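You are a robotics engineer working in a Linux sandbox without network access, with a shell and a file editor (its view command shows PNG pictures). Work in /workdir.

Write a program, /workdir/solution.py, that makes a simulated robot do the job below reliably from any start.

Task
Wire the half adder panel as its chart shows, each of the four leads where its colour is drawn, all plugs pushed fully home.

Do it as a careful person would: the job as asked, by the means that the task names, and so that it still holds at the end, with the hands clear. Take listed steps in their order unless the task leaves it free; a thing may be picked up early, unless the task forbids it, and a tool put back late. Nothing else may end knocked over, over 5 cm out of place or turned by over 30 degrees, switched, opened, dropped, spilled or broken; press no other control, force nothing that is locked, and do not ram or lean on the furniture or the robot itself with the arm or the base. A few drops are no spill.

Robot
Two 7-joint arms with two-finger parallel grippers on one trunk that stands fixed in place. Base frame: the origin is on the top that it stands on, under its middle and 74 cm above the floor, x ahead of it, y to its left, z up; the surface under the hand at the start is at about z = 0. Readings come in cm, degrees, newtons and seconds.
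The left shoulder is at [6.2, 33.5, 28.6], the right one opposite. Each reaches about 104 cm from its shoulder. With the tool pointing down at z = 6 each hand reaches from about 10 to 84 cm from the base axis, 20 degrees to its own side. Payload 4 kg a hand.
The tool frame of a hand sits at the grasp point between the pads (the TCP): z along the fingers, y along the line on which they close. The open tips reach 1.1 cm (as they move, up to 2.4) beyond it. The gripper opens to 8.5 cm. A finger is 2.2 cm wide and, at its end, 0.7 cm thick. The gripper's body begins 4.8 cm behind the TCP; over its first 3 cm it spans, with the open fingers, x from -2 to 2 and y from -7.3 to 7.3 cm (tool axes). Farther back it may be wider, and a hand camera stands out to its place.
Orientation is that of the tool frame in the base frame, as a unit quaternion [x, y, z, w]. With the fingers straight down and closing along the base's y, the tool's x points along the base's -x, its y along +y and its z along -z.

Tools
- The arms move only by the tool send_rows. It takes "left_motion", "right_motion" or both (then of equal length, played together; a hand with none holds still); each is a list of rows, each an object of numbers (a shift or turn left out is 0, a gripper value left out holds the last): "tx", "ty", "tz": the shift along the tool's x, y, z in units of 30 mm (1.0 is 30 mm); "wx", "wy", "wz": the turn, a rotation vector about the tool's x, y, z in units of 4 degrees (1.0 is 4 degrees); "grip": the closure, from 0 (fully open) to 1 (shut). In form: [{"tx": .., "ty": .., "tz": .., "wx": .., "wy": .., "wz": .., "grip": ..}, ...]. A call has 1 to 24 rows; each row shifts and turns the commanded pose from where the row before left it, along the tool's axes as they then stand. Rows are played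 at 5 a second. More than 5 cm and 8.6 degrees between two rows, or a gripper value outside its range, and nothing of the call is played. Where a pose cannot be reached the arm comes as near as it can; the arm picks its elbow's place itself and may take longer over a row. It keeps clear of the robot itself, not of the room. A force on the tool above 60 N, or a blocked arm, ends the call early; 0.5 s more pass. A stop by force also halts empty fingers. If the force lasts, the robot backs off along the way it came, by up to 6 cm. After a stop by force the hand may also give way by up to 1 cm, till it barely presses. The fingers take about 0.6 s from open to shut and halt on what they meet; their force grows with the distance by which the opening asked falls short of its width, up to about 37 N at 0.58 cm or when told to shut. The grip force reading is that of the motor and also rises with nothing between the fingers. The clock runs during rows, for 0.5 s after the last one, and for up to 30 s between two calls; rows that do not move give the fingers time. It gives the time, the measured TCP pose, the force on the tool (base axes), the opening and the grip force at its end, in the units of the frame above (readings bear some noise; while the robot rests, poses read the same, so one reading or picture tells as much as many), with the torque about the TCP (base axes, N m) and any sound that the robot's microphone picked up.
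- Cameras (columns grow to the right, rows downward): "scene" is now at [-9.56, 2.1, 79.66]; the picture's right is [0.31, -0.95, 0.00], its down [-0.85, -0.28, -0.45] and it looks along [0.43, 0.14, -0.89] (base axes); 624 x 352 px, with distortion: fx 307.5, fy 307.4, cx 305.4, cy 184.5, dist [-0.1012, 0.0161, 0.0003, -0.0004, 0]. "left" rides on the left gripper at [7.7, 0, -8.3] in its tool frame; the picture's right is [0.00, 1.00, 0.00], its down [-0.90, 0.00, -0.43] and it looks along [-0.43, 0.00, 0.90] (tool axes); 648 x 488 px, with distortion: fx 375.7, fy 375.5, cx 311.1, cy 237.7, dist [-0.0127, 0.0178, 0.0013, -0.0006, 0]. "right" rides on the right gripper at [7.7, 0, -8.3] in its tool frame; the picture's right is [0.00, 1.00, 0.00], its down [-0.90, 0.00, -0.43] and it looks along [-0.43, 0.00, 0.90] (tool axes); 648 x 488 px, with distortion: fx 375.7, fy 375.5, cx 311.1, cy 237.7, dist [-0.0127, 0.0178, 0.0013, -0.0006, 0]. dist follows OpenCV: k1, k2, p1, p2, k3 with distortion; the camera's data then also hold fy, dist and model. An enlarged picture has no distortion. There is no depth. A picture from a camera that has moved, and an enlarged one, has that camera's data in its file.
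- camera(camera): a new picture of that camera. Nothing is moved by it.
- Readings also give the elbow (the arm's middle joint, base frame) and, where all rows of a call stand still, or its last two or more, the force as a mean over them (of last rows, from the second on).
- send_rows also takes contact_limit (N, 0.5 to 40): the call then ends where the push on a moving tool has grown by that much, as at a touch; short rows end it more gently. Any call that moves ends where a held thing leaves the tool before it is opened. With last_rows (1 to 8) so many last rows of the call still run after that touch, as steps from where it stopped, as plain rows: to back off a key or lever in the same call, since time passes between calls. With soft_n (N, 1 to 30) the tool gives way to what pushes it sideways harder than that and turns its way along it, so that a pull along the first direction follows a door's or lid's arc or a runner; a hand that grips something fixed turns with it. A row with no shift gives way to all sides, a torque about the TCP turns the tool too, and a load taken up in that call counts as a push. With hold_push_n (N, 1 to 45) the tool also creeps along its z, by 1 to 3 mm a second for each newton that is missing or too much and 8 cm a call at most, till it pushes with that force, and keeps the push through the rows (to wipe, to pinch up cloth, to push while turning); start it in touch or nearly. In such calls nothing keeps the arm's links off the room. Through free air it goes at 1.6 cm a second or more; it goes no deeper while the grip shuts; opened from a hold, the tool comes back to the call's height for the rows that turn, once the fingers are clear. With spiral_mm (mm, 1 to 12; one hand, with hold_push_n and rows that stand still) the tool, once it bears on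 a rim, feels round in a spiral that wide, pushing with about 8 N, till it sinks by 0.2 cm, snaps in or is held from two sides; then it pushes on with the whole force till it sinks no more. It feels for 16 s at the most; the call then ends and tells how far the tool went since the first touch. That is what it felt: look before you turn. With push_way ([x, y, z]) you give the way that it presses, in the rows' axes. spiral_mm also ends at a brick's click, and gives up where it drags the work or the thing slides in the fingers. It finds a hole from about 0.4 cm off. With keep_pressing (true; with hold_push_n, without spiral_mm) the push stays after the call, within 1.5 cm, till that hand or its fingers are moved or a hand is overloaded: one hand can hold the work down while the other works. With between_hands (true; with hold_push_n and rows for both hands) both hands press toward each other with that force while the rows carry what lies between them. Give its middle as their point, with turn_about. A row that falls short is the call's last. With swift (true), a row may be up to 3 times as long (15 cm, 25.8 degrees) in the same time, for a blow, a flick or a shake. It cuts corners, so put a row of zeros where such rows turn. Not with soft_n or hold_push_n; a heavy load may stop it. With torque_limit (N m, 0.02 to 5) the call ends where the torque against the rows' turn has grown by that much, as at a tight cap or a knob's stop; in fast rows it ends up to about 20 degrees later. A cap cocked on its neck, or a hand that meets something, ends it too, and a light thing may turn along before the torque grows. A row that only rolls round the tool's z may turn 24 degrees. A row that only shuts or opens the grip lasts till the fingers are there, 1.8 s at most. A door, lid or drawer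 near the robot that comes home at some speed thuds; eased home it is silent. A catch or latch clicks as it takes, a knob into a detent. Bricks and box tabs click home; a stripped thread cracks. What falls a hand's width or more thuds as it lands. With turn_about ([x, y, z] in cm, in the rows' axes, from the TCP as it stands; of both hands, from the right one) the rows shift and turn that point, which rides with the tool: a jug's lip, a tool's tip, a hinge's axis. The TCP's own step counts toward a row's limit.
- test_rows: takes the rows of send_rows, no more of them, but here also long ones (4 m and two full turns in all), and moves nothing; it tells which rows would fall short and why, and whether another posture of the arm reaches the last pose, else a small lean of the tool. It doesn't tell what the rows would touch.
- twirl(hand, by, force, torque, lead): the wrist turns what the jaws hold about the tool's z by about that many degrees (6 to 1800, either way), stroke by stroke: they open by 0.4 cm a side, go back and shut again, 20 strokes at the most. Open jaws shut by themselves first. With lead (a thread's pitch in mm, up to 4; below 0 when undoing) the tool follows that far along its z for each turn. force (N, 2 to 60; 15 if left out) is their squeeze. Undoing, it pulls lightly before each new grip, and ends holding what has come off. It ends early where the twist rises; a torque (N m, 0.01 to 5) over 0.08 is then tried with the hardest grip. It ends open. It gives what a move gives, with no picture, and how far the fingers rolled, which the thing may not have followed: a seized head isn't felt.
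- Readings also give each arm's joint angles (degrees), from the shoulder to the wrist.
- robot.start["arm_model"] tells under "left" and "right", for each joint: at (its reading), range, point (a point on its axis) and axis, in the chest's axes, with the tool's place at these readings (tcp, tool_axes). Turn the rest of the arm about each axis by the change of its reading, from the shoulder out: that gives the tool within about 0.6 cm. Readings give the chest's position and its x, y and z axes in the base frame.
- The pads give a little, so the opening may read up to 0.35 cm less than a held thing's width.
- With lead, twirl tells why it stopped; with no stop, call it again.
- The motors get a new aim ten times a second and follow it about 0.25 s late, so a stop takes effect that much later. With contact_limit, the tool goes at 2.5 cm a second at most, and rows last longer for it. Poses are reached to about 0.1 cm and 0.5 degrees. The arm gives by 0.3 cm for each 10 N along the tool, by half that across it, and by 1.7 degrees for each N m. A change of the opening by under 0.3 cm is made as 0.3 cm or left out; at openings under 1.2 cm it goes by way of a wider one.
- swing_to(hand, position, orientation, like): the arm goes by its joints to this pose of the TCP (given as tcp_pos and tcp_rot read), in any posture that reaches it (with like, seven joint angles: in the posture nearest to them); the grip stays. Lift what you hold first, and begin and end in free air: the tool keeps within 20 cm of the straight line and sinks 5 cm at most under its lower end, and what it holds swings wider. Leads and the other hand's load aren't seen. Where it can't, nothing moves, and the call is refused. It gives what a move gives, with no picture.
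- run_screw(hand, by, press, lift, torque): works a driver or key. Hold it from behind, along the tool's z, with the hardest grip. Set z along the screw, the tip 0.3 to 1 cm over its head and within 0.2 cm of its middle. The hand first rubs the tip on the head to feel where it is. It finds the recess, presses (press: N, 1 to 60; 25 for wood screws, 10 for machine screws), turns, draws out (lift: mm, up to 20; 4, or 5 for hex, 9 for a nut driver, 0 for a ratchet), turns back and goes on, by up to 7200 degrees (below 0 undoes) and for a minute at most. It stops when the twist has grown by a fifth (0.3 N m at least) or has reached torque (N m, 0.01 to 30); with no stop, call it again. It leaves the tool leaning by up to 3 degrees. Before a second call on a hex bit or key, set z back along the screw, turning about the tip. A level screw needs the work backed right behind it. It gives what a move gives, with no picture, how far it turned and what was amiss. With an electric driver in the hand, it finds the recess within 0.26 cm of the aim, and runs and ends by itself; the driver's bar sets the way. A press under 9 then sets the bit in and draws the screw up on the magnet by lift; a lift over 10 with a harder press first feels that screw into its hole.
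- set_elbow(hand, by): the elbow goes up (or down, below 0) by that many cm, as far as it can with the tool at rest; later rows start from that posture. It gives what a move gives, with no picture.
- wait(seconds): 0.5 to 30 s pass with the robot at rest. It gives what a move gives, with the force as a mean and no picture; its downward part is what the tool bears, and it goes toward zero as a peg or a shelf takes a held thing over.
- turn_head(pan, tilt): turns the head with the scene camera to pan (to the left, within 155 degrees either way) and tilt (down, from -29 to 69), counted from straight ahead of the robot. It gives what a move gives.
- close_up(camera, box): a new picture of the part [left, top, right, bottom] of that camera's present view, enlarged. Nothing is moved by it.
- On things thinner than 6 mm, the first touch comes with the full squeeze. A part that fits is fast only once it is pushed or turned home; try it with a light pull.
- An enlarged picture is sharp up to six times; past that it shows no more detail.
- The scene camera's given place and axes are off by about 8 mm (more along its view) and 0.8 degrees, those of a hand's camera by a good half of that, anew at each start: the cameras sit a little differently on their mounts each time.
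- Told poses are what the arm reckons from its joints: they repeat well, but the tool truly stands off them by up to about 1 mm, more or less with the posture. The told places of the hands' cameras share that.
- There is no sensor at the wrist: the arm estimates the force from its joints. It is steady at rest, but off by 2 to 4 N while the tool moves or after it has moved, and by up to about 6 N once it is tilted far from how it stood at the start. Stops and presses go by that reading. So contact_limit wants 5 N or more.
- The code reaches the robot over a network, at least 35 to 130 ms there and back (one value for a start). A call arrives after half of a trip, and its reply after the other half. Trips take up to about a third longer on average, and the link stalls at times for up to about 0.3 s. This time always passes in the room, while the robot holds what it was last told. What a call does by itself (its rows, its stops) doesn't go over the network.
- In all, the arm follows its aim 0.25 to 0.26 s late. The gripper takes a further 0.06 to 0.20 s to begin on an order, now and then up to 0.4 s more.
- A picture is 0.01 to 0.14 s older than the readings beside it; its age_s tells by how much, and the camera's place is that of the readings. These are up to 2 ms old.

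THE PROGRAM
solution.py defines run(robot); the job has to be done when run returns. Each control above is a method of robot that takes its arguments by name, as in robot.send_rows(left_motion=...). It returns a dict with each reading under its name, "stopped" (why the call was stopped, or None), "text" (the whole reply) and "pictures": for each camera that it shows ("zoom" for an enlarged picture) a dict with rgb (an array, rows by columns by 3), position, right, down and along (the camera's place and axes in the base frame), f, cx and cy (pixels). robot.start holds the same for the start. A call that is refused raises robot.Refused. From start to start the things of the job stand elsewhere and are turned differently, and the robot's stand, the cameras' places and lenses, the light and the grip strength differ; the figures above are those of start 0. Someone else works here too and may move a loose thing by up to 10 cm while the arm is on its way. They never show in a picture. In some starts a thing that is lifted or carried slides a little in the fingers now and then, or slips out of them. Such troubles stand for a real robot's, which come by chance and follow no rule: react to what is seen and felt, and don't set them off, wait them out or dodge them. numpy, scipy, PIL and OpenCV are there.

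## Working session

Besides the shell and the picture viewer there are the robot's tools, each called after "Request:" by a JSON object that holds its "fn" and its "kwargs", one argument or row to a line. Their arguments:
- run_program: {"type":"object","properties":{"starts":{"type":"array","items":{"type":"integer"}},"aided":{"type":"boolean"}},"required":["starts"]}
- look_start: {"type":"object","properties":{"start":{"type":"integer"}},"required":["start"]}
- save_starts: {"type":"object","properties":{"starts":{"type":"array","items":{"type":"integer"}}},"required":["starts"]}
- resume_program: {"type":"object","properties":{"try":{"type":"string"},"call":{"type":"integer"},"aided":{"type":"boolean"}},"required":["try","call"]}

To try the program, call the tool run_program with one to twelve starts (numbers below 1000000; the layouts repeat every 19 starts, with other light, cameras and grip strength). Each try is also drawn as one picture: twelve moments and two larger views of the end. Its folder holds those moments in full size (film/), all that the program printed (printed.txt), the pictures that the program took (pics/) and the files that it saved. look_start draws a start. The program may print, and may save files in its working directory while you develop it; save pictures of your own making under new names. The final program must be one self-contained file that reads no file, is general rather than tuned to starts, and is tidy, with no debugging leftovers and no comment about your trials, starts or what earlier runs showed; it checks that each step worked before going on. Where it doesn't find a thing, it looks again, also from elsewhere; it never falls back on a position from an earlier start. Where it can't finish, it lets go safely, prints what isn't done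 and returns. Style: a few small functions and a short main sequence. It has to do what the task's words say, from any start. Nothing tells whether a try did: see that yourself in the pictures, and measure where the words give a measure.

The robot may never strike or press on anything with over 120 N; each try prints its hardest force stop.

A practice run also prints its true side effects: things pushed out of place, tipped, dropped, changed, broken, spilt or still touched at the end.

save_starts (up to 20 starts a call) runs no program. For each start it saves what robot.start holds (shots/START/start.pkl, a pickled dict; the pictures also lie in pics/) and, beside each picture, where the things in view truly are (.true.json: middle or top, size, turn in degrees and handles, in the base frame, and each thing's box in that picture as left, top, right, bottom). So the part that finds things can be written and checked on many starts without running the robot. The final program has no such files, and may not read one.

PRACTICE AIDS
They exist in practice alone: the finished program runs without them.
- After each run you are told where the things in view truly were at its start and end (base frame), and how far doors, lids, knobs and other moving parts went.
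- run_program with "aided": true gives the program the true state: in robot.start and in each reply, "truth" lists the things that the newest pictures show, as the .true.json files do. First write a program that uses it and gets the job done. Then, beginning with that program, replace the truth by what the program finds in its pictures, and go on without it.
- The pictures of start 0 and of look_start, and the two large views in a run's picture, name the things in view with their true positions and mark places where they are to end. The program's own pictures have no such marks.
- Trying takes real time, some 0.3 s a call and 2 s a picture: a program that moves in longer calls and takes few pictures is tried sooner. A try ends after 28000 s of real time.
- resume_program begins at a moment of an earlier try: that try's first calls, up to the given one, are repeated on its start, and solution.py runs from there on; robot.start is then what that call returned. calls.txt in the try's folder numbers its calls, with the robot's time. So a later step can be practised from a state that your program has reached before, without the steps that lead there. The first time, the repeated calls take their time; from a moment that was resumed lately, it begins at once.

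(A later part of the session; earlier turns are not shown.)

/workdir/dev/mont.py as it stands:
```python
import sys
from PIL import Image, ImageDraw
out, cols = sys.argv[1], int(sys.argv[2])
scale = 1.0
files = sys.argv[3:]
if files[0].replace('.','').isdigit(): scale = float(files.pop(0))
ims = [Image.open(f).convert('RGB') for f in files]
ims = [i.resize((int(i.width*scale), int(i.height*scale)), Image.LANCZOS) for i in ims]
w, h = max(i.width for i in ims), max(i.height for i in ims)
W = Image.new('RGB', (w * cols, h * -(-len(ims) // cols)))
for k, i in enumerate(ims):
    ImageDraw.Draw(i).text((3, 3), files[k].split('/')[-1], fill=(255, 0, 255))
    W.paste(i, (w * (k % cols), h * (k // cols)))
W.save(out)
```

```bash
cd /workdir; show(){ awk -v a=$2 -v b=$3 '{t=$0; sub(/^\[ */,"",t); t=t+0; if ($0!~/^\[/) t=last; last=t; if (t>=a && t<=b) print}' runs/$1/printed.txt | grep -v "find v" | sed -E 's/\| *[0-9]+\]/]/; s/the force on the tool.*/touch/; s/  +/ /g' | cut -c1-190; echo; }; show 012_start6 555 606; show 012_start6 780 832; show 012_start3 990 1038
```

```text
[ 555] travel right n 68 i 0 q [ 52. 55. -5. 66. -16. 96. 153.] tcp [23.5 8. 13.7]
[ 556] fit ['v080', 'v081'] [0.9 0.93] c=[15.99 8.9 0.83] yaw=-66.2 tilt=84.4 d [ 0.12 -0.03 -0. ] [-0.9 -2.3] TRUE [15.8, 8.9, 0.8] -66.0 79
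[ 560] fit ['v080', 'v081', 'v082'] [0.9 0.93 0.93] c=[15.98 8.89 0.8 ] yaw=-66.4 tilt=82.3 d [ 0.06 0. -0.01] [-0.3 -2.2] TRUE [15.8, 8.9, 0.8] -66.0 79
[ 565] grip 1.22 35.7 F [-0.6 0.7 0.7] tcp [17.51 9.53 2.86]
[ 577] travel right n 320 i 12 q [89. 43. -0. 94. 57. 58. 52.] tcp [28.5 17.2 14.3]
[ 577] fit ['v084'] [0.71] c=[30.41 17.13 12.23] yaw=118.1 tilt=0.1 d [-0. -0.07 0.16] [ 0.1 -0.2] TRUE [30.3, 17.2, 12.4] -89.0 3
[ 580] fit ['v085'] [0.64] c=[30.64 17.15 6.87] yaw=166.1 tilt=0.7 d [-0. 0.02 -0.06] [-0.5 -0.1] TRUE [30.5, 17.2, 7.0] -89.0 3
[ 580] sight_socket -> [30.49 17.17 3.32]
[ 585] fit ['v086'] [0.64] c=[30.41 17.25 5.72] yaw=85.2 tilt=0.6 d [-0. 0.04 0.01] [ 0.2 -0.1] TRUE [30.3, 17.3, 5.8] -90.0 3
[ 591] STOP right send_rows stopped in row 12 (right hand): touch
[ 591] fit ['v087'] [0.67] c=[30.49 17.1 5.87] yaw=71.3 tilt=0.5 d [ 0. -0. 0.04] [0.1 0. ] TRUE [30.6, 17.1, 5.9] -90.0 3
[ 597] STOP right send_rows stopped in row 12 (right hand): touch
[ 597] fit ['v088'] [0.68] c=[30.46 17.16 5.85] yaw=56.6 tilt=0.5 d [-0. -0.02 -0.02] [-0.1 -0.1] TRUE [30.5, 17.2, 5.9] -89.0 3
[ 604] STOP right send_rows stopped in row 13 (right hand): touch
[ 604] fit ['v089'] [0.78] c=[30.43 17.23 5.79] yaw=148.5 tilt=0.6 d [-0. -0.01 -0. ] [-0.6 0. ] TRUE [30.3, 17.3, 5.9] -89.0 3
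B upper: the pin did not find the socket

[ 781] travel right n 70 i 1 q [ 53. 54. 2. 66. 158. -95. -28.] tcp [24.6 9.2 13.8]
[ 782] fit ['v112', 'v113'] [0.92 0.71] c=[19.85 3.31 0.67] yaw=-74.3 tilt=88.6 d [0.03 0.05 0.03] [-3.1 -1.4] TRUE [19.8, 3.4, 0.9] -45.0 80
[ 787] fit ['v112', 'v113', 'v114'] [0.75 0.9 0.78] c=[19.86 3.29 0.63] yaw=-72.5 tilt=89.1 d [-0. -0.06 -0.01] [ 1.8 -0.9] TRUE [19.8, 3.4, 0.9] -45.0 80
[ 791] grip 1.33 35.1 F [-1.7 -0.8 2.2] tcp [21.5 3.8 2.6]
[ 804] travel right n 293 i 15 q [ 92. 34. 17. 130. 143. 30. 4.] tcp [29.1 15.8 14.2]
[ 804] fit ['v116'] [0.82] c=[30.55 17.14 12.34] yaw=61.0 tilt=0.7 d [-0. -0.08 0.13] [ 0.6 -0.2] TRUE [30.3, 17.1, 12.5] 45.0 9
[ 807] fit ['v117'] [0.62] c=[30.47 17.16 6.72] yaw=70.4 tilt=0.5 d [-0. -0.04 0.04] [ 0.5 -0.2] TRUE [30.2, 17.1, 6.9] 45.0 9
[ 807] sight_socket -> [30.56 17.18 3.28]
[ 812] STOP right send_rows stopped in row 12 (right hand): touch
[ 812] fit ['v118'] [0.67] c=[30.55 17.15 5.72] yaw=149.1 tilt=0.5 d [-0. -0.01 0.01] [-0.2 -0.2] TRUE [30.2, 17.1, 5.9] 45.0 9
[ 818] STOP right send_rows stopped in row 11 (right hand): touch
[ 818] fit ['v119'] [0.68] c=[30.56 17.14 5.81] yaw=95.5 tilt=0.5 d [-0. 0.01 -0.02] [ 0.4 -0.2] TRUE [30.4, 17.3, 5.9] 45.0 9
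[ 824] STOP right send_rows stopped in row 12 (right hand): touch
[ 824] fit ['v120'] [0.69] c=[30.55 17.19 5.83] yaw=98.2 tilt=0.5 d [-0. 0.01 -0.07] [ 0.1 -0.1] TRUE [30.3, 17.2, 5.9] 45.0 9
[ 830] STOP right send_rows stopped in row 11 (right hand): touch
[ 830] fit ['v121'] [0.65] c=[30.51 17.18 5.72] yaw=163.1 tilt=0.4 d [-0. 0.02 0.02] [-0.2 -0.2] TRUE [30.2, 17.1, 5.9] 45.0 9
B upper: the pin did not find the socket

[ 996] travel left n 192 i 5 q [ 54. 47. -1. 72. 15. 101. 14.] tcp [34.4 6.1 19.2]
[ 998] fit ['v150', 'v151'] [0.53 0.58] c=[38. 8.62 4.95] yaw=-0.5 tilt=3.4 d [-0.12 0.19 -0.05] [-3.3 -2.9] TRUE [37.9, 8.8, 4.8] -166.0 1
[ 1001] fit ['v150', 'v151', 'v152'] [0.49 0.56 0.89] c=[37.99 8.77 4.76] yaw=3.3 tilt=5.1 d [-0.03 -0.12 0.18] [-1.7 0.7] TRUE [37.9, 8.8, 4.8] -166.0 1
[ 1005] grip 1.24 41.0 F [ 1.9 -0.4 3. ] tcp [38.56 6.98 6.94]
[ 1008] TEXT heard: pop pop
[ 1010] travel left n 145 i 19 q [ 51. 55. -1. 68. 18. 100. 19.] tcp [38.4 6.7 14.4]
[ 1010] fit ['v154'] [0.88] c=[37.86 8.71 12.52] yaw=143.6 tilt=0.7 d [-0. -0.02 -0.11] [ 0.5 -0.2] TRUE [37.8, 8.7, 12.5] -168.0 5
[ 1013] fit ['v155'] [0.85] c=[37.78 8.7 6.87] yaw=112.1 tilt=0.8 d [-0. -0.02 0.01] [ 0.8 -0.2] TRUE [37.7, 8.7, 6.9] -168.0 5
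[ 1013] sight_socket -> [37.92 8.82 3.36]
[ 1018] STOP left send_rows stopped in row 12 (left hand): touch
[ 1018] fit ['v156'] [0.83] c=[37.95 8.83 5.85] yaw=-86.3 tilt=0.9 d [-0.01 0.01 0.04] [-0.8 -0.3] TRUE [37.9, 8.8, 5.9] -168.0 5
[ 1024] STOP left send_rows stopped in row 10 (left hand): touch
[ 1024] fit ['v157'] [0.83] c=[37.87 8.77 5.87] yaw=-132.3 tilt=0.6 d [-0.01 0.06 -0.01] [-0.4 -0.3] TRUE [37.8, 8.8, 5.9] -168.0 4
[ 1030] STOP left send_rows stopped in row 12 (left hand): touch
[ 1030] fit ['v158'] [0.85] c=[37.96 8.86 5.85] yaw=-176.6 tilt=0.9 d [-0.01 -0.03 -0.01] [-0. -0.3] TRUE [37.9, 8.9, 5.9] -168.0 5
[ 1036] STOP left send_rows stopped in row 11 (left hand): touch
[ 1036] fit ['v159'] [0.82] c=[37.97 8.75 5.79] yaw=-147.6 tilt=0.5 d [-0.01 -0.03 0.01] [ 0. -0.3] TRUE [37.9, 8.8, 5.8] -168.0 4
XOR upper: the pin did not find the socket
```

```bash
cd /workdir; python dev/mont.py pics/m.png 3 0.7 runs/012_start6/v154.png runs/012_start6/v155.png runs/009_start6/v060.png runs/009_start6/v061.png runs/009_start6/v046.png runs/012_start0/v115.png; grep -n "12[0-9]\.[0-9] s\|11[0-9]\.[0-9] s" runs/012_start8/calls.txt | cut -d: -f2 | tr '\n' ';'; echo;  grep -E " 80[4-9]\.| 81[0-2]\." runs/012_start6/calls.txt | tr '\n' ';'; grep -E " 10(0[5-9]|1[0-9])\." runs/012_start3/calls.txt | tr '\n' ';'
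```

```text
47 111.3 s send_rows;48 111.4 s close_up;49 112.4 s send_rows;50 113.2 s send_rows;51 116.0 s send_rows;52 116.1 s close_up;53 117.4 s send_rows;54 118.6 s send_rows;55 119.6 s send_rows;56 120.6 s send_rows;57 121.6 s send_rows;58 122.4 s send_rows;59 123.2 s send_rows;60 124.0 s send_rows;61 125.2 s send_rows;62 126.2 s send_rows;63 127.0 s send_rows;64 127.8 s send_rows;65 128.5 s send_rows;66 129.3 s send_rows;591 1110.2 s swing_to;592 1110.3 s camera;593 1111.8 s send_rows;594 1111.8 s camera;595 1114.9 s swing_to;596 1117.7 s swing_to;597 1117.8 s camera;598 1123.4 s send_rows;599 1123.5 s camera;600 1127.8 s swing_to;601 1127.8 s camera;602 1129.5 s send_rows;603 1129.5 s camera;1085 2110.7 s send_rows;1086 2111.5 s send_rows;1087 2112.3 s send_rows;1088 2113.5 s send_rows;1089 2114.5 s send_rows;1090 2115.5 s send_rows;1091 2116.3 s send_rows;1092 2118.2 s send_rows;1093 2118.3 s close_up;1094 2119.2 s send_rows;1095 2120.2 s send_rows;1096 2121.6 s send_rows;1097 2122.8 s send_rows;1098 2123.8 s send_rows;1099 2125.0 s send_rows;1100 2125.9 s send_rows;1101 2126.9 s send_rows;1102 2127.9 s send_rows;1103 2128.7 s send_rows;1104 2129.9 s send_rows;
423 804.0 s close_up;424 806.9 s send_rows;425 807.0 s close_up;426 808.1 s send_rows;427 808.9 s send_rows;428 812.4 s send_rows;429 812.5 s close_up;609 1008.4 s send_rows;610 1010.0 s swing_to;611 1010.1 s close_up;612 1010.2 s close_up;613 1013.2 s send_rows;614 1013.4 s close_up;615 1014.4 s send_rows;616 1015.2 s send_rows;617 1018.5 s send_rows;618 1018.6 s close_up;619 1019.6 s send_rows;
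```

View /workdir/pics/m.png

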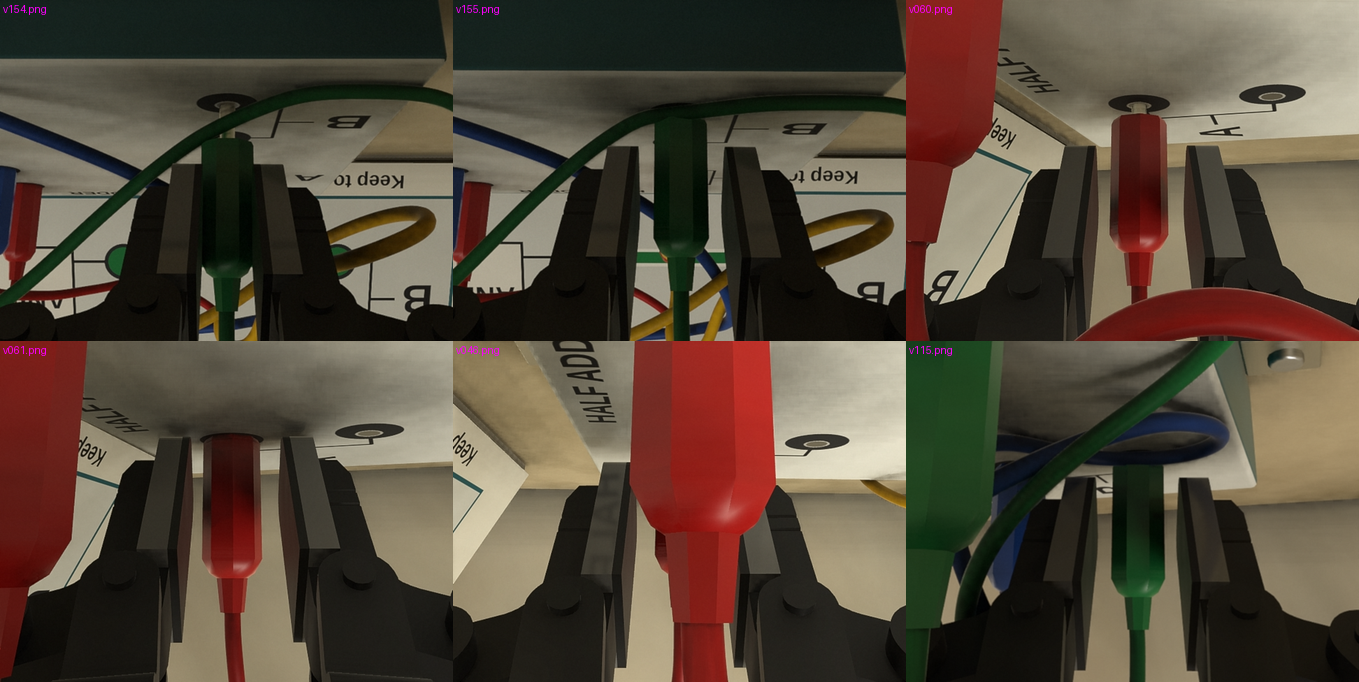

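```bash
cd /workdir; ls; ls runs | tail -30; wc -l src/*.py; cat build.sh; cat src/0_head.py src/1_vision.py
```

```text
build.sh
dev
pics
runs
shots
solution.py
src
src_v1
start0
002_start1
003_start0
004_start0
005_start1
006_start1
007_start1
008_start3
009_start3
009_start6
009_start8
010_start6
011_start1
011_start6
012_start0
012_start13
012_start18
012_start3
012_start6
012_start8
  125 src/0_head.py
  274 src/1_vision.py
  294 src/2_arms.py
  414 src/3_task.py
 1107 total
#!/bin/sh
cd /workdir
if [ "$1" = final ]; then cat src/*.py > solution.py; else cat src/*.py dev/hooks.py $1 > solution.py; fi
python -c "import ast;ast.parse(open('solution.py').read())"; wc -l solution.py
"""Wires the half adder panel as its chart shows.

A plug that lies flat is taken with the hand leaning by about 45 degrees, so that a quarter turn
stands it upright with the hand leaning the other way and its camera facing pin and socket.
Lengths are in cm and angles in degrees. A pose is a 4 x 4 matrix in the base frame. A plug's
frame sits in the middle of its body's front face, with z along the pin.
"""
from contextlib import suppress
from functools import reduce
from itertools import islice, product

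import cv2
import numpy as np
from scipy.ndimage import map_coordinates
from scipy.optimize import least_squares
from scipy.sparse import csr_matrix
from scipy.sparse.csgraph import dijkstra
from scipy.spatial.transform import Rotation

EX, EY, UP = np.eye(3)
RANDOM = np.random.default_rng(0)

# The panel, from the middle of its sockets: the input column, then the gate column, far to near.
SOCKETS = np.array([[x, y, 0.0] for y in (4.2, -4.2) for x in (5.4, 2.2, -2.2, -5.4)])
SOCKET_NAMES = ["A upper", "A lower", "B upper", "B lower", "XOR upper", "XOR lower", "AND upper", "AND lower"]
ORDER = (4, 0, 1, 5, 2, 6, 7, 3)
SOCKET_RADIUS = 0.73
PANEL_TOP = 3.4

# The chart leans back and draws the sockets enlarged.
CHART_SLOPE, CHART_SCALE = 62.0, 1.49

# Each lead's colour as log(red / green) and log(blue / green), after white balance.
HUES = {"red": (1.45, -0.1), "yellow": (0.27, -1.8), "blue": (-0.55, 0.75), "green": (-1.0, -0.6)}

# The plug: its pin's length, and its eight-sided body as (z, half the width across flats).
PIN = 1.4
BODY = np.array([[r * np.cos(a) / np.cos(np.pi / 8), r * np.sin(a) / np.cos(np.pi / 8), z]
                 for z, r in ((0.0, 0.55), (-0.08, 0.61), (-2.7, 0.61), (-3.0, 0.42))
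                 for a in np.pi / 8 + np.arange(8) * np.pi / 4])
MIDDLE = np.array([0, 0, -1.5])
OUTLINE_POINTS = 72
CORD_REACH = 26.0

PIN_DOWN = np.diag([1.0, -1.0, -1.0])

# Boxes, from the table under the sockets' middle: table, two walls, panel, and the kit next to it.
FIXTURES = np.array([[(-99, -199, -50), (99, 99, 0)], [(-99, 30.3, -50), (99, 99, 199)],
                     [(46, -199, -50), (99, 99, 199)], [(-8, -12.7, -50), (8, 8.75, PANEL_TOP)],
                     [(-20, -99, -50), (99, -37, 7.5)], [(-20, -99, -50), (99, -48, 14)], [(19, -99, -50), (99, -38, 28)]])
MAST = [((0, 0, 0), (0, 0, 6), 5.0), ((6.7, 0, 9.3), (-8, 0, 13.3), 4.0), ((0, 0, 12), (-15, 0, 70), 3.0),
        ((-15, 0, 74), (-10, 2, 80), 9.0)]

# Balls that enclose the hand: x, y, z and radius in the tool frame.
HAND_BALLS = np.array([(x, side * y, z, r) for side in (1, -1) for x, y, z, r in (
    (-0.75, 1.45, 2.0, 0.35), (0.75, 1.45, 2.0, 0.35), (-0.45, 1.8, 1.2, 0.7), (0.45, 1.8, 1.2, 0.7),
    (-0.45, 1.8, 0.1, 0.7), (0.45, 1.8, 0.1, 0.7), (0, 1.9, -1.6, 1.4), (0, 2.8, -4, 2.0), (0, 4.7, -6.8, 1.9),
    (0, 1.6, -6.8, 2.4), (5.6, 2.4, -15.4, 2.6))]
    + [(0, 0, z, r) for z, r in ((-10.5, 4.2), (-15, 4.7), (-20, 4.8), (-25.5, 5.3), (-31, 5.8))]
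    + [(8.35, 0, -10, 2.0), (5.5, 0, -11.5, 1.8), (-4, 0, -10.5, 2.6)])
# Balls that enclose the arm: joint, share of the link beyond it, offset along the joint's axis, and radius.
ARM_BALLS = ([(1, share, 0, 6.3) for share in (0.35, 0.55, 0.8)] + [(3, share, 0, 5.8) for share in (0.25, 0.5, 0.75)]
             + [(joint, 0, side * offset, r) for joint, offset, r in ((3, 3.3, 6.2), (5, 4.2, 4.6)) for side in (1, -1)])

JAWS_OPEN, JAWS_EASED = 0.72, 0.77
FINGER_TIP = np.array([[-1.1, 0, 2.35], [1.1, 0, 2.35]])
CAMERA_AT = np.array([7.7, 0.0, -8.3])
HOVER, TRAVEL_FLOOR = 13.8, 10.5
LONGEST_SWING = np.array([60, 50, 60, 50, 80, 60, 130])
STIFFNESS = 50.0
SWITCH_COST = 80
LOOKOUTS = (-19, 16, 0, -32, 25)
TRIES, ROUNDS = 4, 3


class Setback(Exception):
    """A step did not work; the caller may look again and start over."""


# ---------------------------------------------------------------- geometry

def unit(v):
    return v / np.linalg.norm(v, axis=-1, keepdims=True)


def turn(axis, degrees):
    """Rotation matrices about one axis, for any array of angles."""
    angle = np.radians(np.asarray(degrees, float))[..., None, None]
    cross = np.cross(np.eye(3), axis)
    return np.eye(3) + np.sin(angle) * cross + (1 - np.cos(angle)) * (cross @ cross)


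def pose(position=(0, 0, 0), rotation=np.eye(3)):
    matrix = np.eye(4)
    matrix[:3, :3], matrix[:3, 3] = rotation, position
    return matrix


def nudge(x):
    """The pose of a shift followed by a rotation vector."""
    return pose(x[:3], Rotation.from_rotvec(x[3:6], degrees=True).as_matrix())


def place(frame, points):
    return np.asarray(points, float) @ frame[:3, :3].T + frame[:3, 3]


def shifted(frame, by):
    return pose(frame[:3, 3] + by, frame[:3, :3])


def axes_of(z, y):
    """The rotation with this z axis and its y axis as near to y as can be."""
    x = unit(np.cross(y, z))
    return np.stack([x, np.cross(z, x), z], -1)


def segment_distance(points, a, b):
    along = np.clip((points - a) @ (b - a) / ((b - a) @ (b - a)), 0, 1)
    return np.linalg.norm(points - a - along[..., None] * (b - a), axis=-1)


def circle(count):
    return turn(UP, np.arange(count) * 360 / count) @ EX


# ---------------------------------------------------------------- vision

class View:
    """A picture and the camera that took it; mount corrects where that sits on its hand."""

    def __init__(self, picture, white=(1, 1, 1), hand=np.eye(4), mount=np.eye(4)):
        self.picture, self.hand = picture, hand
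        self.rgb = picture["rgb"].astype(np.float32) / np.float32(white)
        told = pose(picture["position"], np.stack([picture[k] for k in ("right", "down", "along")], 1))
        self.on_hand = np.linalg.inv(hand) @ told
        self.remount(mount)
        self.focal = np.array([picture["f"], picture.get("fy", picture["f"])])
        self.centre = np.array([picture["cx"], picture["cy"]])
        self.dist = np.array(picture.get("dist", np.zeros(5)), float)
        self.smooth = cv2.GaussianBlur(self.rgb, (0, 0), 0.8)
        self.tints = {}

    def remount(self, mount):
        self.frame = self.hand @ self.on_hand @ mount
        self.eye = self.frame[:3, 3]

    def pixels(self, points):
        local = (points - self.eye) @ self.frame[:3, :3]
        x, y = np.moveaxis(np.clip(local[..., :2] / np.maximum(local[..., 2:], 0.1), -1.5, 1.5), -1, 0)
        k1, k2, p1, p2, _ = self.dist
        r = x * x + y * y
        gain = 1 + k1 * r + k2 * r * r + 2 * p1 * y + 2 * p2 * x
        return self.centre + self.focal * np.stack([x * gain + p2 * r, y * gain + p1 * r], -1)

    def ray(self, pixel):
        x, y = cv2.undistortPoints(((pixel - self.centre) / self.focal).reshape(1, 1, 2), np.eye(3), self.dist).ravel()
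        return unit(self.frame[:3, :3] @ [x, y, 1])

    def scale(self, point):
        """Pixels per cm at a point."""
        return self.focal[0] / max((point - self.eye) @ self.frame[:3, 2], 1.0)

    def shows(self, points):
        pixels = self.pixels(points)
        return ((pixels > 2) & (pixels < np.array(self.rgb.shape[1::-1]) - 3)).all(-1)

    def sample(self, image, points):
        return read_pixels(image, self.pixels(points))

    def tint(self, colour=None):
        """Per pixel, 0 to 1: how surely it has that lead's colour, or that of any lead."""
        if colour is None:
            return reduce(np.maximum, map(self.tint, HUES))
        if colour not in self.tints:
            hue = np.array(HUES[colour], np.float32)
            chroma = np.log((self.smooth[..., ::2] + 4) / (self.smooth[..., 1:2] + 4))
            along, aside = chroma @ hue / (hue @ hue), np.abs(chroma @ [hue[1], -hue[0]]) / (hue @ hue)
            self.tints[colour] = (np.clip((along - 0.25) / 0.25, 0, 1) * (aside < 0.42 * along)).astype(np.float32)
        return self.tints[colour]


def read_pixels(image, pixels):
    return map_coordinates(image, [pixels[..., 1], pixels[..., 0]], order=1)


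def match_dots(view, image, dots, radius, tilt, xs, ys):
    """Where a pattern of bright dots, standing on the table's top, best fits an image: score and pose."""
    rim = np.vstack([0.6 * radius * circle(6), 1.45 * radius * circle(6)])
    pattern = (dots[:, None] + rim @ tilt.T).reshape(-1, 3)
    wanted = unit(np.tile(np.repeat([1.0, -1.0], 6), len(dots)))

    def best(spots, yaws):
        scores = []
        for yaw in yaws:
            seen = view.sample(image, spots[:, None] + pattern @ turn(UP, yaw).T)
            seen -= seen.mean(1, keepdims=True)
            scores.append(seen @ wanted / (np.linalg.norm(seen, axis=1) + 0.3 * image.std()))
        i, j = np.unravel_index(np.argmax(scores), (len(yaws), len(spots)))
        return scores[i][j], spots[j], yaws[i]

    def grid(x, y):
        return np.stack(np.meshgrid(x, y, 0.0), -1).reshape(-1, 3)

    _, spot, yaw = best(grid(np.arange(*xs, 0.6 * radius), np.arange(*ys, 0.6 * radius)), np.arange(-18, 19, 4.5))
    fine = np.linspace(-0.6, 0.6, 9) * radius
    score, spot, yaw = best(spot + grid(fine, fine), yaw + np.arange(-4, 4.1, 0.5))
    return score, pose(spot, turn(UP, yaw))


def find_panel(view, xs=(15, 45), ys=(-20, 45), levels=(PANEL_TOP,)):
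    """The pose of the middle of the sockets, on whichever level it seems to be, or None."""
    darkness = 255 - view.smooth.max(2)
    matches = [match_dots(view, darkness, SOCKETS + level * UP, SOCKET_RADIUS, np.eye(3), xs, ys) for level in levels]
    best = np.argmax([score for score, _ in matches])
    return shifted(matches[best][1], levels[best] * UP) if matches[best][0] > 0.7 else None


def white_of(view, panel):
    """The camera's colour cast, from the bare strip between the two columns of sockets."""
    strip = place(panel, np.mgrid[-6:6:20j, -2:2:7j, 0:1].T.reshape(-1, 3))
    white = np.array([np.median(view.sample(view.picture["rgb"][..., i].astype(float), strip)) for i in range(3)])
    return white / white[1]


def read_chart(view, panel):
    """The pose of the chart's foot and the colour it draws at each socket, or None."""
    tilt = turn(EY, -CHART_SLOPE)
    dots = (CHART_SCALE * SOCKETS + [14.6, 3.3, 0]) @ tilt.T
    x, y = panel[:2, 3]
    score, foot = match_dots(view, view.tint(), dots, 1.0, tilt, (x + 8, x + 36), (y - 25, y + 25))
    spots = place(foot, dots[:, None] + 0.5 * circle(8) @ tilt.T)
    shares = np.array([view.sample(view.tint(colour), spots).mean(1) for colour in HUES])
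    colours = [list(HUES)[i] for i in shares.argmax(0)]
    if score > 0.55 and shares.max(0).min() > 0.5 and sorted(colours) == sorted(2 * list(HUES)):
        return foot, colours
    return None


def socket_middle(view, guess):
    """The middle of a socket's dark ring on the level of the guess, or None if it isn't seen clearly."""
    spokes, radii = circle(48), np.linspace(0.45, 1.0, 40)
    for _ in range(3):
        points = guess + spokes[:, None] * radii[:, None]
        light = view.sample(view.rgb.max(2), points)
        dark, bright = np.percentile(light, [15, 80])
        edges = 0.45 + 0.55 * np.clip((bright - light) / (bright - dark + 1e-6), 0, 1).mean(1)
        fit = least_squares(lambda x: spokes[:, :2] @ x[:2] + x[2] - edges, [0, 0, SOCKET_RADIUS],
                            loss="cauchy", f_scale=0.02)
        guess = guess + [*fit.x[:2], 0]
    clear = np.mean(np.abs(fit.fun) < 0.04) > 0.65 and abs(fit.x[2] - SOCKET_RADIUS) < 0.06
    return guess if clear and bright > 1.6 * dark and view.shows(points).all() else None


def fit_mount(views, guess):
    """From several views of the sockets: how the camera sits off its told place, and the panel's pose."""
    sightings = []
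    for view in views:
        view.remount(np.eye(4))
        rough = find_panel(view, guess[0, 3] + [-4, 4], guess[1, 3] + [-4, 4], PANEL_TOP + np.linspace(-2.4, 2.4, 7))
        found = [] if rough is None else [(s, socket_middle(view, place(rough, s))) for s in SOCKETS]
        found = [(s, view.pixels(middle)) for s, middle in found if middle is not None]
        if len(found) >= 4:
            sightings.append((view, *map(np.array, zip(*found))))
    if len(sightings) < 3:
        return None

    def misfit(x):
        errors = [x[:6], [(x[8] - PANEL_TOP) * 10]]
        for view, sockets, pixels in sightings:
            view.remount(nudge(x))
            errors.append((view.pixels(sockets @ turn(UP, x[9]).T + x[6:9]) - pixels).ravel())
        return np.concatenate(errors)

    fit = least_squares(misfit, [0] * 6 + [*guess[:3, 3], 0], loss="soft_l1")
    return (nudge(fit.x), pose(fit.x[6:9], turn(UP, fit.x[9]))) if np.median(np.abs(fit.fun)) < 1 else None


def outline(view, colour, plug, reach):
    """Looks for the body's outline within reach of where this pose puts it.

    Gives the model's points that found an edge, the edges and their normals.
    """
    corners = view.pixels(place(plug, BODY))
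    hull = cv2.convexHull(corners.astype(np.float32), returnPoints=False).ravel()
    closed = np.append(hull, hull[0])
    run = np.append(0, np.cumsum(np.linalg.norm(np.diff(corners[closed], axis=0), axis=1)))
    at = (np.arange(OUTLINE_POINTS) + 0.5) / OUTLINE_POINTS * run[-1]
    side = np.searchsorted(run, at) - 1
    a, b = closed[side], closed[side + 1]
    points = BODY[a] + ((at - run[side]) / (run[side + 1] - run[side]))[:, None] * (BODY[b] - BODY[a])
    normals = unit(corners[b] - corners[a]) @ [[0, -1], [1, 0]]
    starts, scale = view.pixels(place(plug, points)), view.scale(plug[:3, 3])
    steps = np.arange(-reach * scale - 1, reach * scale + 1.01, 0.25)

    def profile(image, offset):
        return read_pixels(image, starts[:, None] + normals[:, None] * (steps + offset)[:, None])

    gap, tint = max(2.0, 0.04 * scale), view.tint(colour)
    red, blue = HUES[colour]
    contrast = view.smooth @ np.float32([red, -red - blue, blue])
    drop = (profile(contrast, -1) - profile(contrast, 1)) * np.clip(profile(tint, -gap) - profile(tint, gap) - 0.4, 0, 0.3)
    drop *= np.exp(-0.5 * (steps / steps[-1]) ** 2)
    found = (drop.max(1) > 0) & view.shows(place(plug, points))
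    edges = starts + normals * steps[drop.argmax(1)][:, None]
    return points[found], edges[found], normals[found]


def fit_plug(views, colour, guess, slack=(1.0, 1.0, 1.0, 15.0, 15.0)):
    """Fits a plug's pose to its outline; slack is how far it may be off in its own x, y, z and turns.

    Gives the pose and, for each view, the share of the outline that agrees with it. The last unknown
    is how much stouter the body looks, from blur or from how it is rolled.
    """
    def moved(x):
        return guess @ pose(MIDDLE) @ nudge(np.append(x[:5], 0)) @ pose(-MIDDLE)

    def gaps(x):
        plug = moved(x)
        for view, (points, edges, normals) in zip(views, outlines):
            scale = view.scale(plug[:3, 3])
            yield (((view.pixels(place(plug, points)) - edges) * normals).sum(1) + x[5] * scale) / (0.7 + 0.012 * scale)

    def misfit(x):
        gap = np.concatenate(list(gaps(x)))
        return np.append(0.4 * gap / (1 + (gap / max(1.0, 8 * reach)) ** 2) ** 0.45, x / slack)

    x, slack = np.zeros(6), np.append(slack, 0.03)
    for reach in (0.45, 0.45, 0.2, 0.1):
        outlines = [outline(view, colour, moved(x), reach) for view in views]
        x = least_squares(misfit, x, x_scale=slack, max_nfev=20).x
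    return moved(x), np.array([np.sum(np.abs(gap) < 2) / OUTLINE_POINTS for gap in gaps(x)])


def likeness(views, colour, middles, pins):
    """How well plugs with these middles and pin directions match the colour in the views, up to 1."""
    marks = np.array([(z, side, 1 / 15) for z in (-1.2, -0.6, 0, 0.6, 1.1) for side in (-0.35, 0, 0.35)]
                     + [(z, side, -1 / 20) for z in (-1.0, 0, 1.0) for side in (-0.9, 0.9)]
                     + [(1.9, side, -1 / 12) for side in (-0.35, 0, 0.35)]
                     + [(-1.95, side, -1 / 20) for side in (-0.55, 0.55)]
                     + [(z, 0, 1 / 8) for z in (-1.8, -2.1)])
    total = 0
    for view in views:
        across = unit(np.cross(pins, middles - view.eye))
        points = middles[:, None] + marks[:, :1] * pins[:, None] + marks[:, 1:2] * across[:, None]
        total = total + view.sample(view.tint(colour), points) @ marks[:, 2] / 1.25
    return total / len(views)


def thick_spots(view, colour):
    """Pixels where the colour is as wide as a plug's body, which a cord is not."""
    scale = view.focal[0] / (view.eye[2] - 2) * abs(view.frame[2, 2])
    mask = cv2.morphologyEx((view.tint(colour) > 0.5).astype(np.uint8), cv2.MORPH_CLOSE, np.ones((3, 3)))
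    depth = cv2.distanceTransform(mask, cv2.DIST_L2, 5)
    count, labels, stats, _ = cv2.connectedComponentsWithStats((depth > 0.33 * scale).astype(np.uint8))
    for i in range(1, count):
        area = stats[i, cv2.CC_STAT_AREA] / scale ** 2
        if 0.25 < area < 9:
            spots = np.argwhere(labels == i)[:, ::-1].astype(float)
            yield spots.mean(0)
            if area > 2.2:
                yield from spots[np.linspace(0, len(spots) - 1, 8).astype(int)[1:-1]]


def find_plugs(views, colour):
    """Rough poses of the plugs of one colour that two views show, the likeliest first."""
    pins = (turn(UP, np.arange(0, 360, 15))[:, None] @ turn(EY, [-25, 0, 25, 50, 75]) @ EX).reshape(-1, 3)
    heights, found, plugs = np.arange(0.6, 7, 0.5), [], []
    for view, spot in [(view, spot) for view in views for spot in thick_spots(view, colour)]:
        ray = view.ray(spot)
        middles = view.eye + ray * ((heights - view.eye[2]) / min(ray[2], -0.1))[:, None]
        tried = np.repeat(middles, len(pins), 0), np.tile(pins, (len(middles), 1))
        for spread in (0.5, 0.3, 0.15, 0.08, 0.04):
            scores = likeness(views, colour, *tried) - 0.04 * np.abs(tried[1][:, 2]) - 0.015 * np.abs(tried[0][:, 2] - 0.6)
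            middle, pin = (np.repeat(part[np.argsort(-scores)[:8]], 60, 0) for part in tried)
            tried = (middle + RANDOM.normal(0, spread, middle.shape), unit(pin + RANDOM.normal(0, spread / 2, pin.shape)))
        found.append((scores.max(), middle[0], pin[0]))
    for score, middle, pin in sorted(found, key=lambda hit: -hit[0]):
        apart = [np.linalg.norm(np.cross(place(plug, MIDDLE) - middle, unit(middle - view.eye)))
                 for plug in plugs for view in views]
        if score > 0.6 and min(apart, default=9) > 1.6:
            plugs.append(lying_pose(middle + 1.5 * pin, pin))
    return plugs


def settled(plug, eye):
    """Where a plug that seems to lie about on the table really lies, along the line of sight from this eye."""
    middle, pin = place(plug, MIDDLE), plug[:3, 2]
    pin = unit(pin * [1, 1, abs(pin[2]) > 0.05])
    gap = place(lying_pose(middle + 1.5 * pin, pin), np.vstack([BODY, (PIN + 0.1) * UP]))[:, 2].min()
    if abs(gap) > 0.35:
        return lying_pose(plug[:3, 3], plug[:3, 2])
    return lying_pose(middle + 1.5 * pin - gap * (eye - middle) / (eye - middle)[2], pin)


def lying_pose(face, pin):
    """A plug's pose with its y axis level and its x axis upward."""
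    return pose(face, axes_of(pin, np.cross(pin, UP) + 1e-9 * EY))
```

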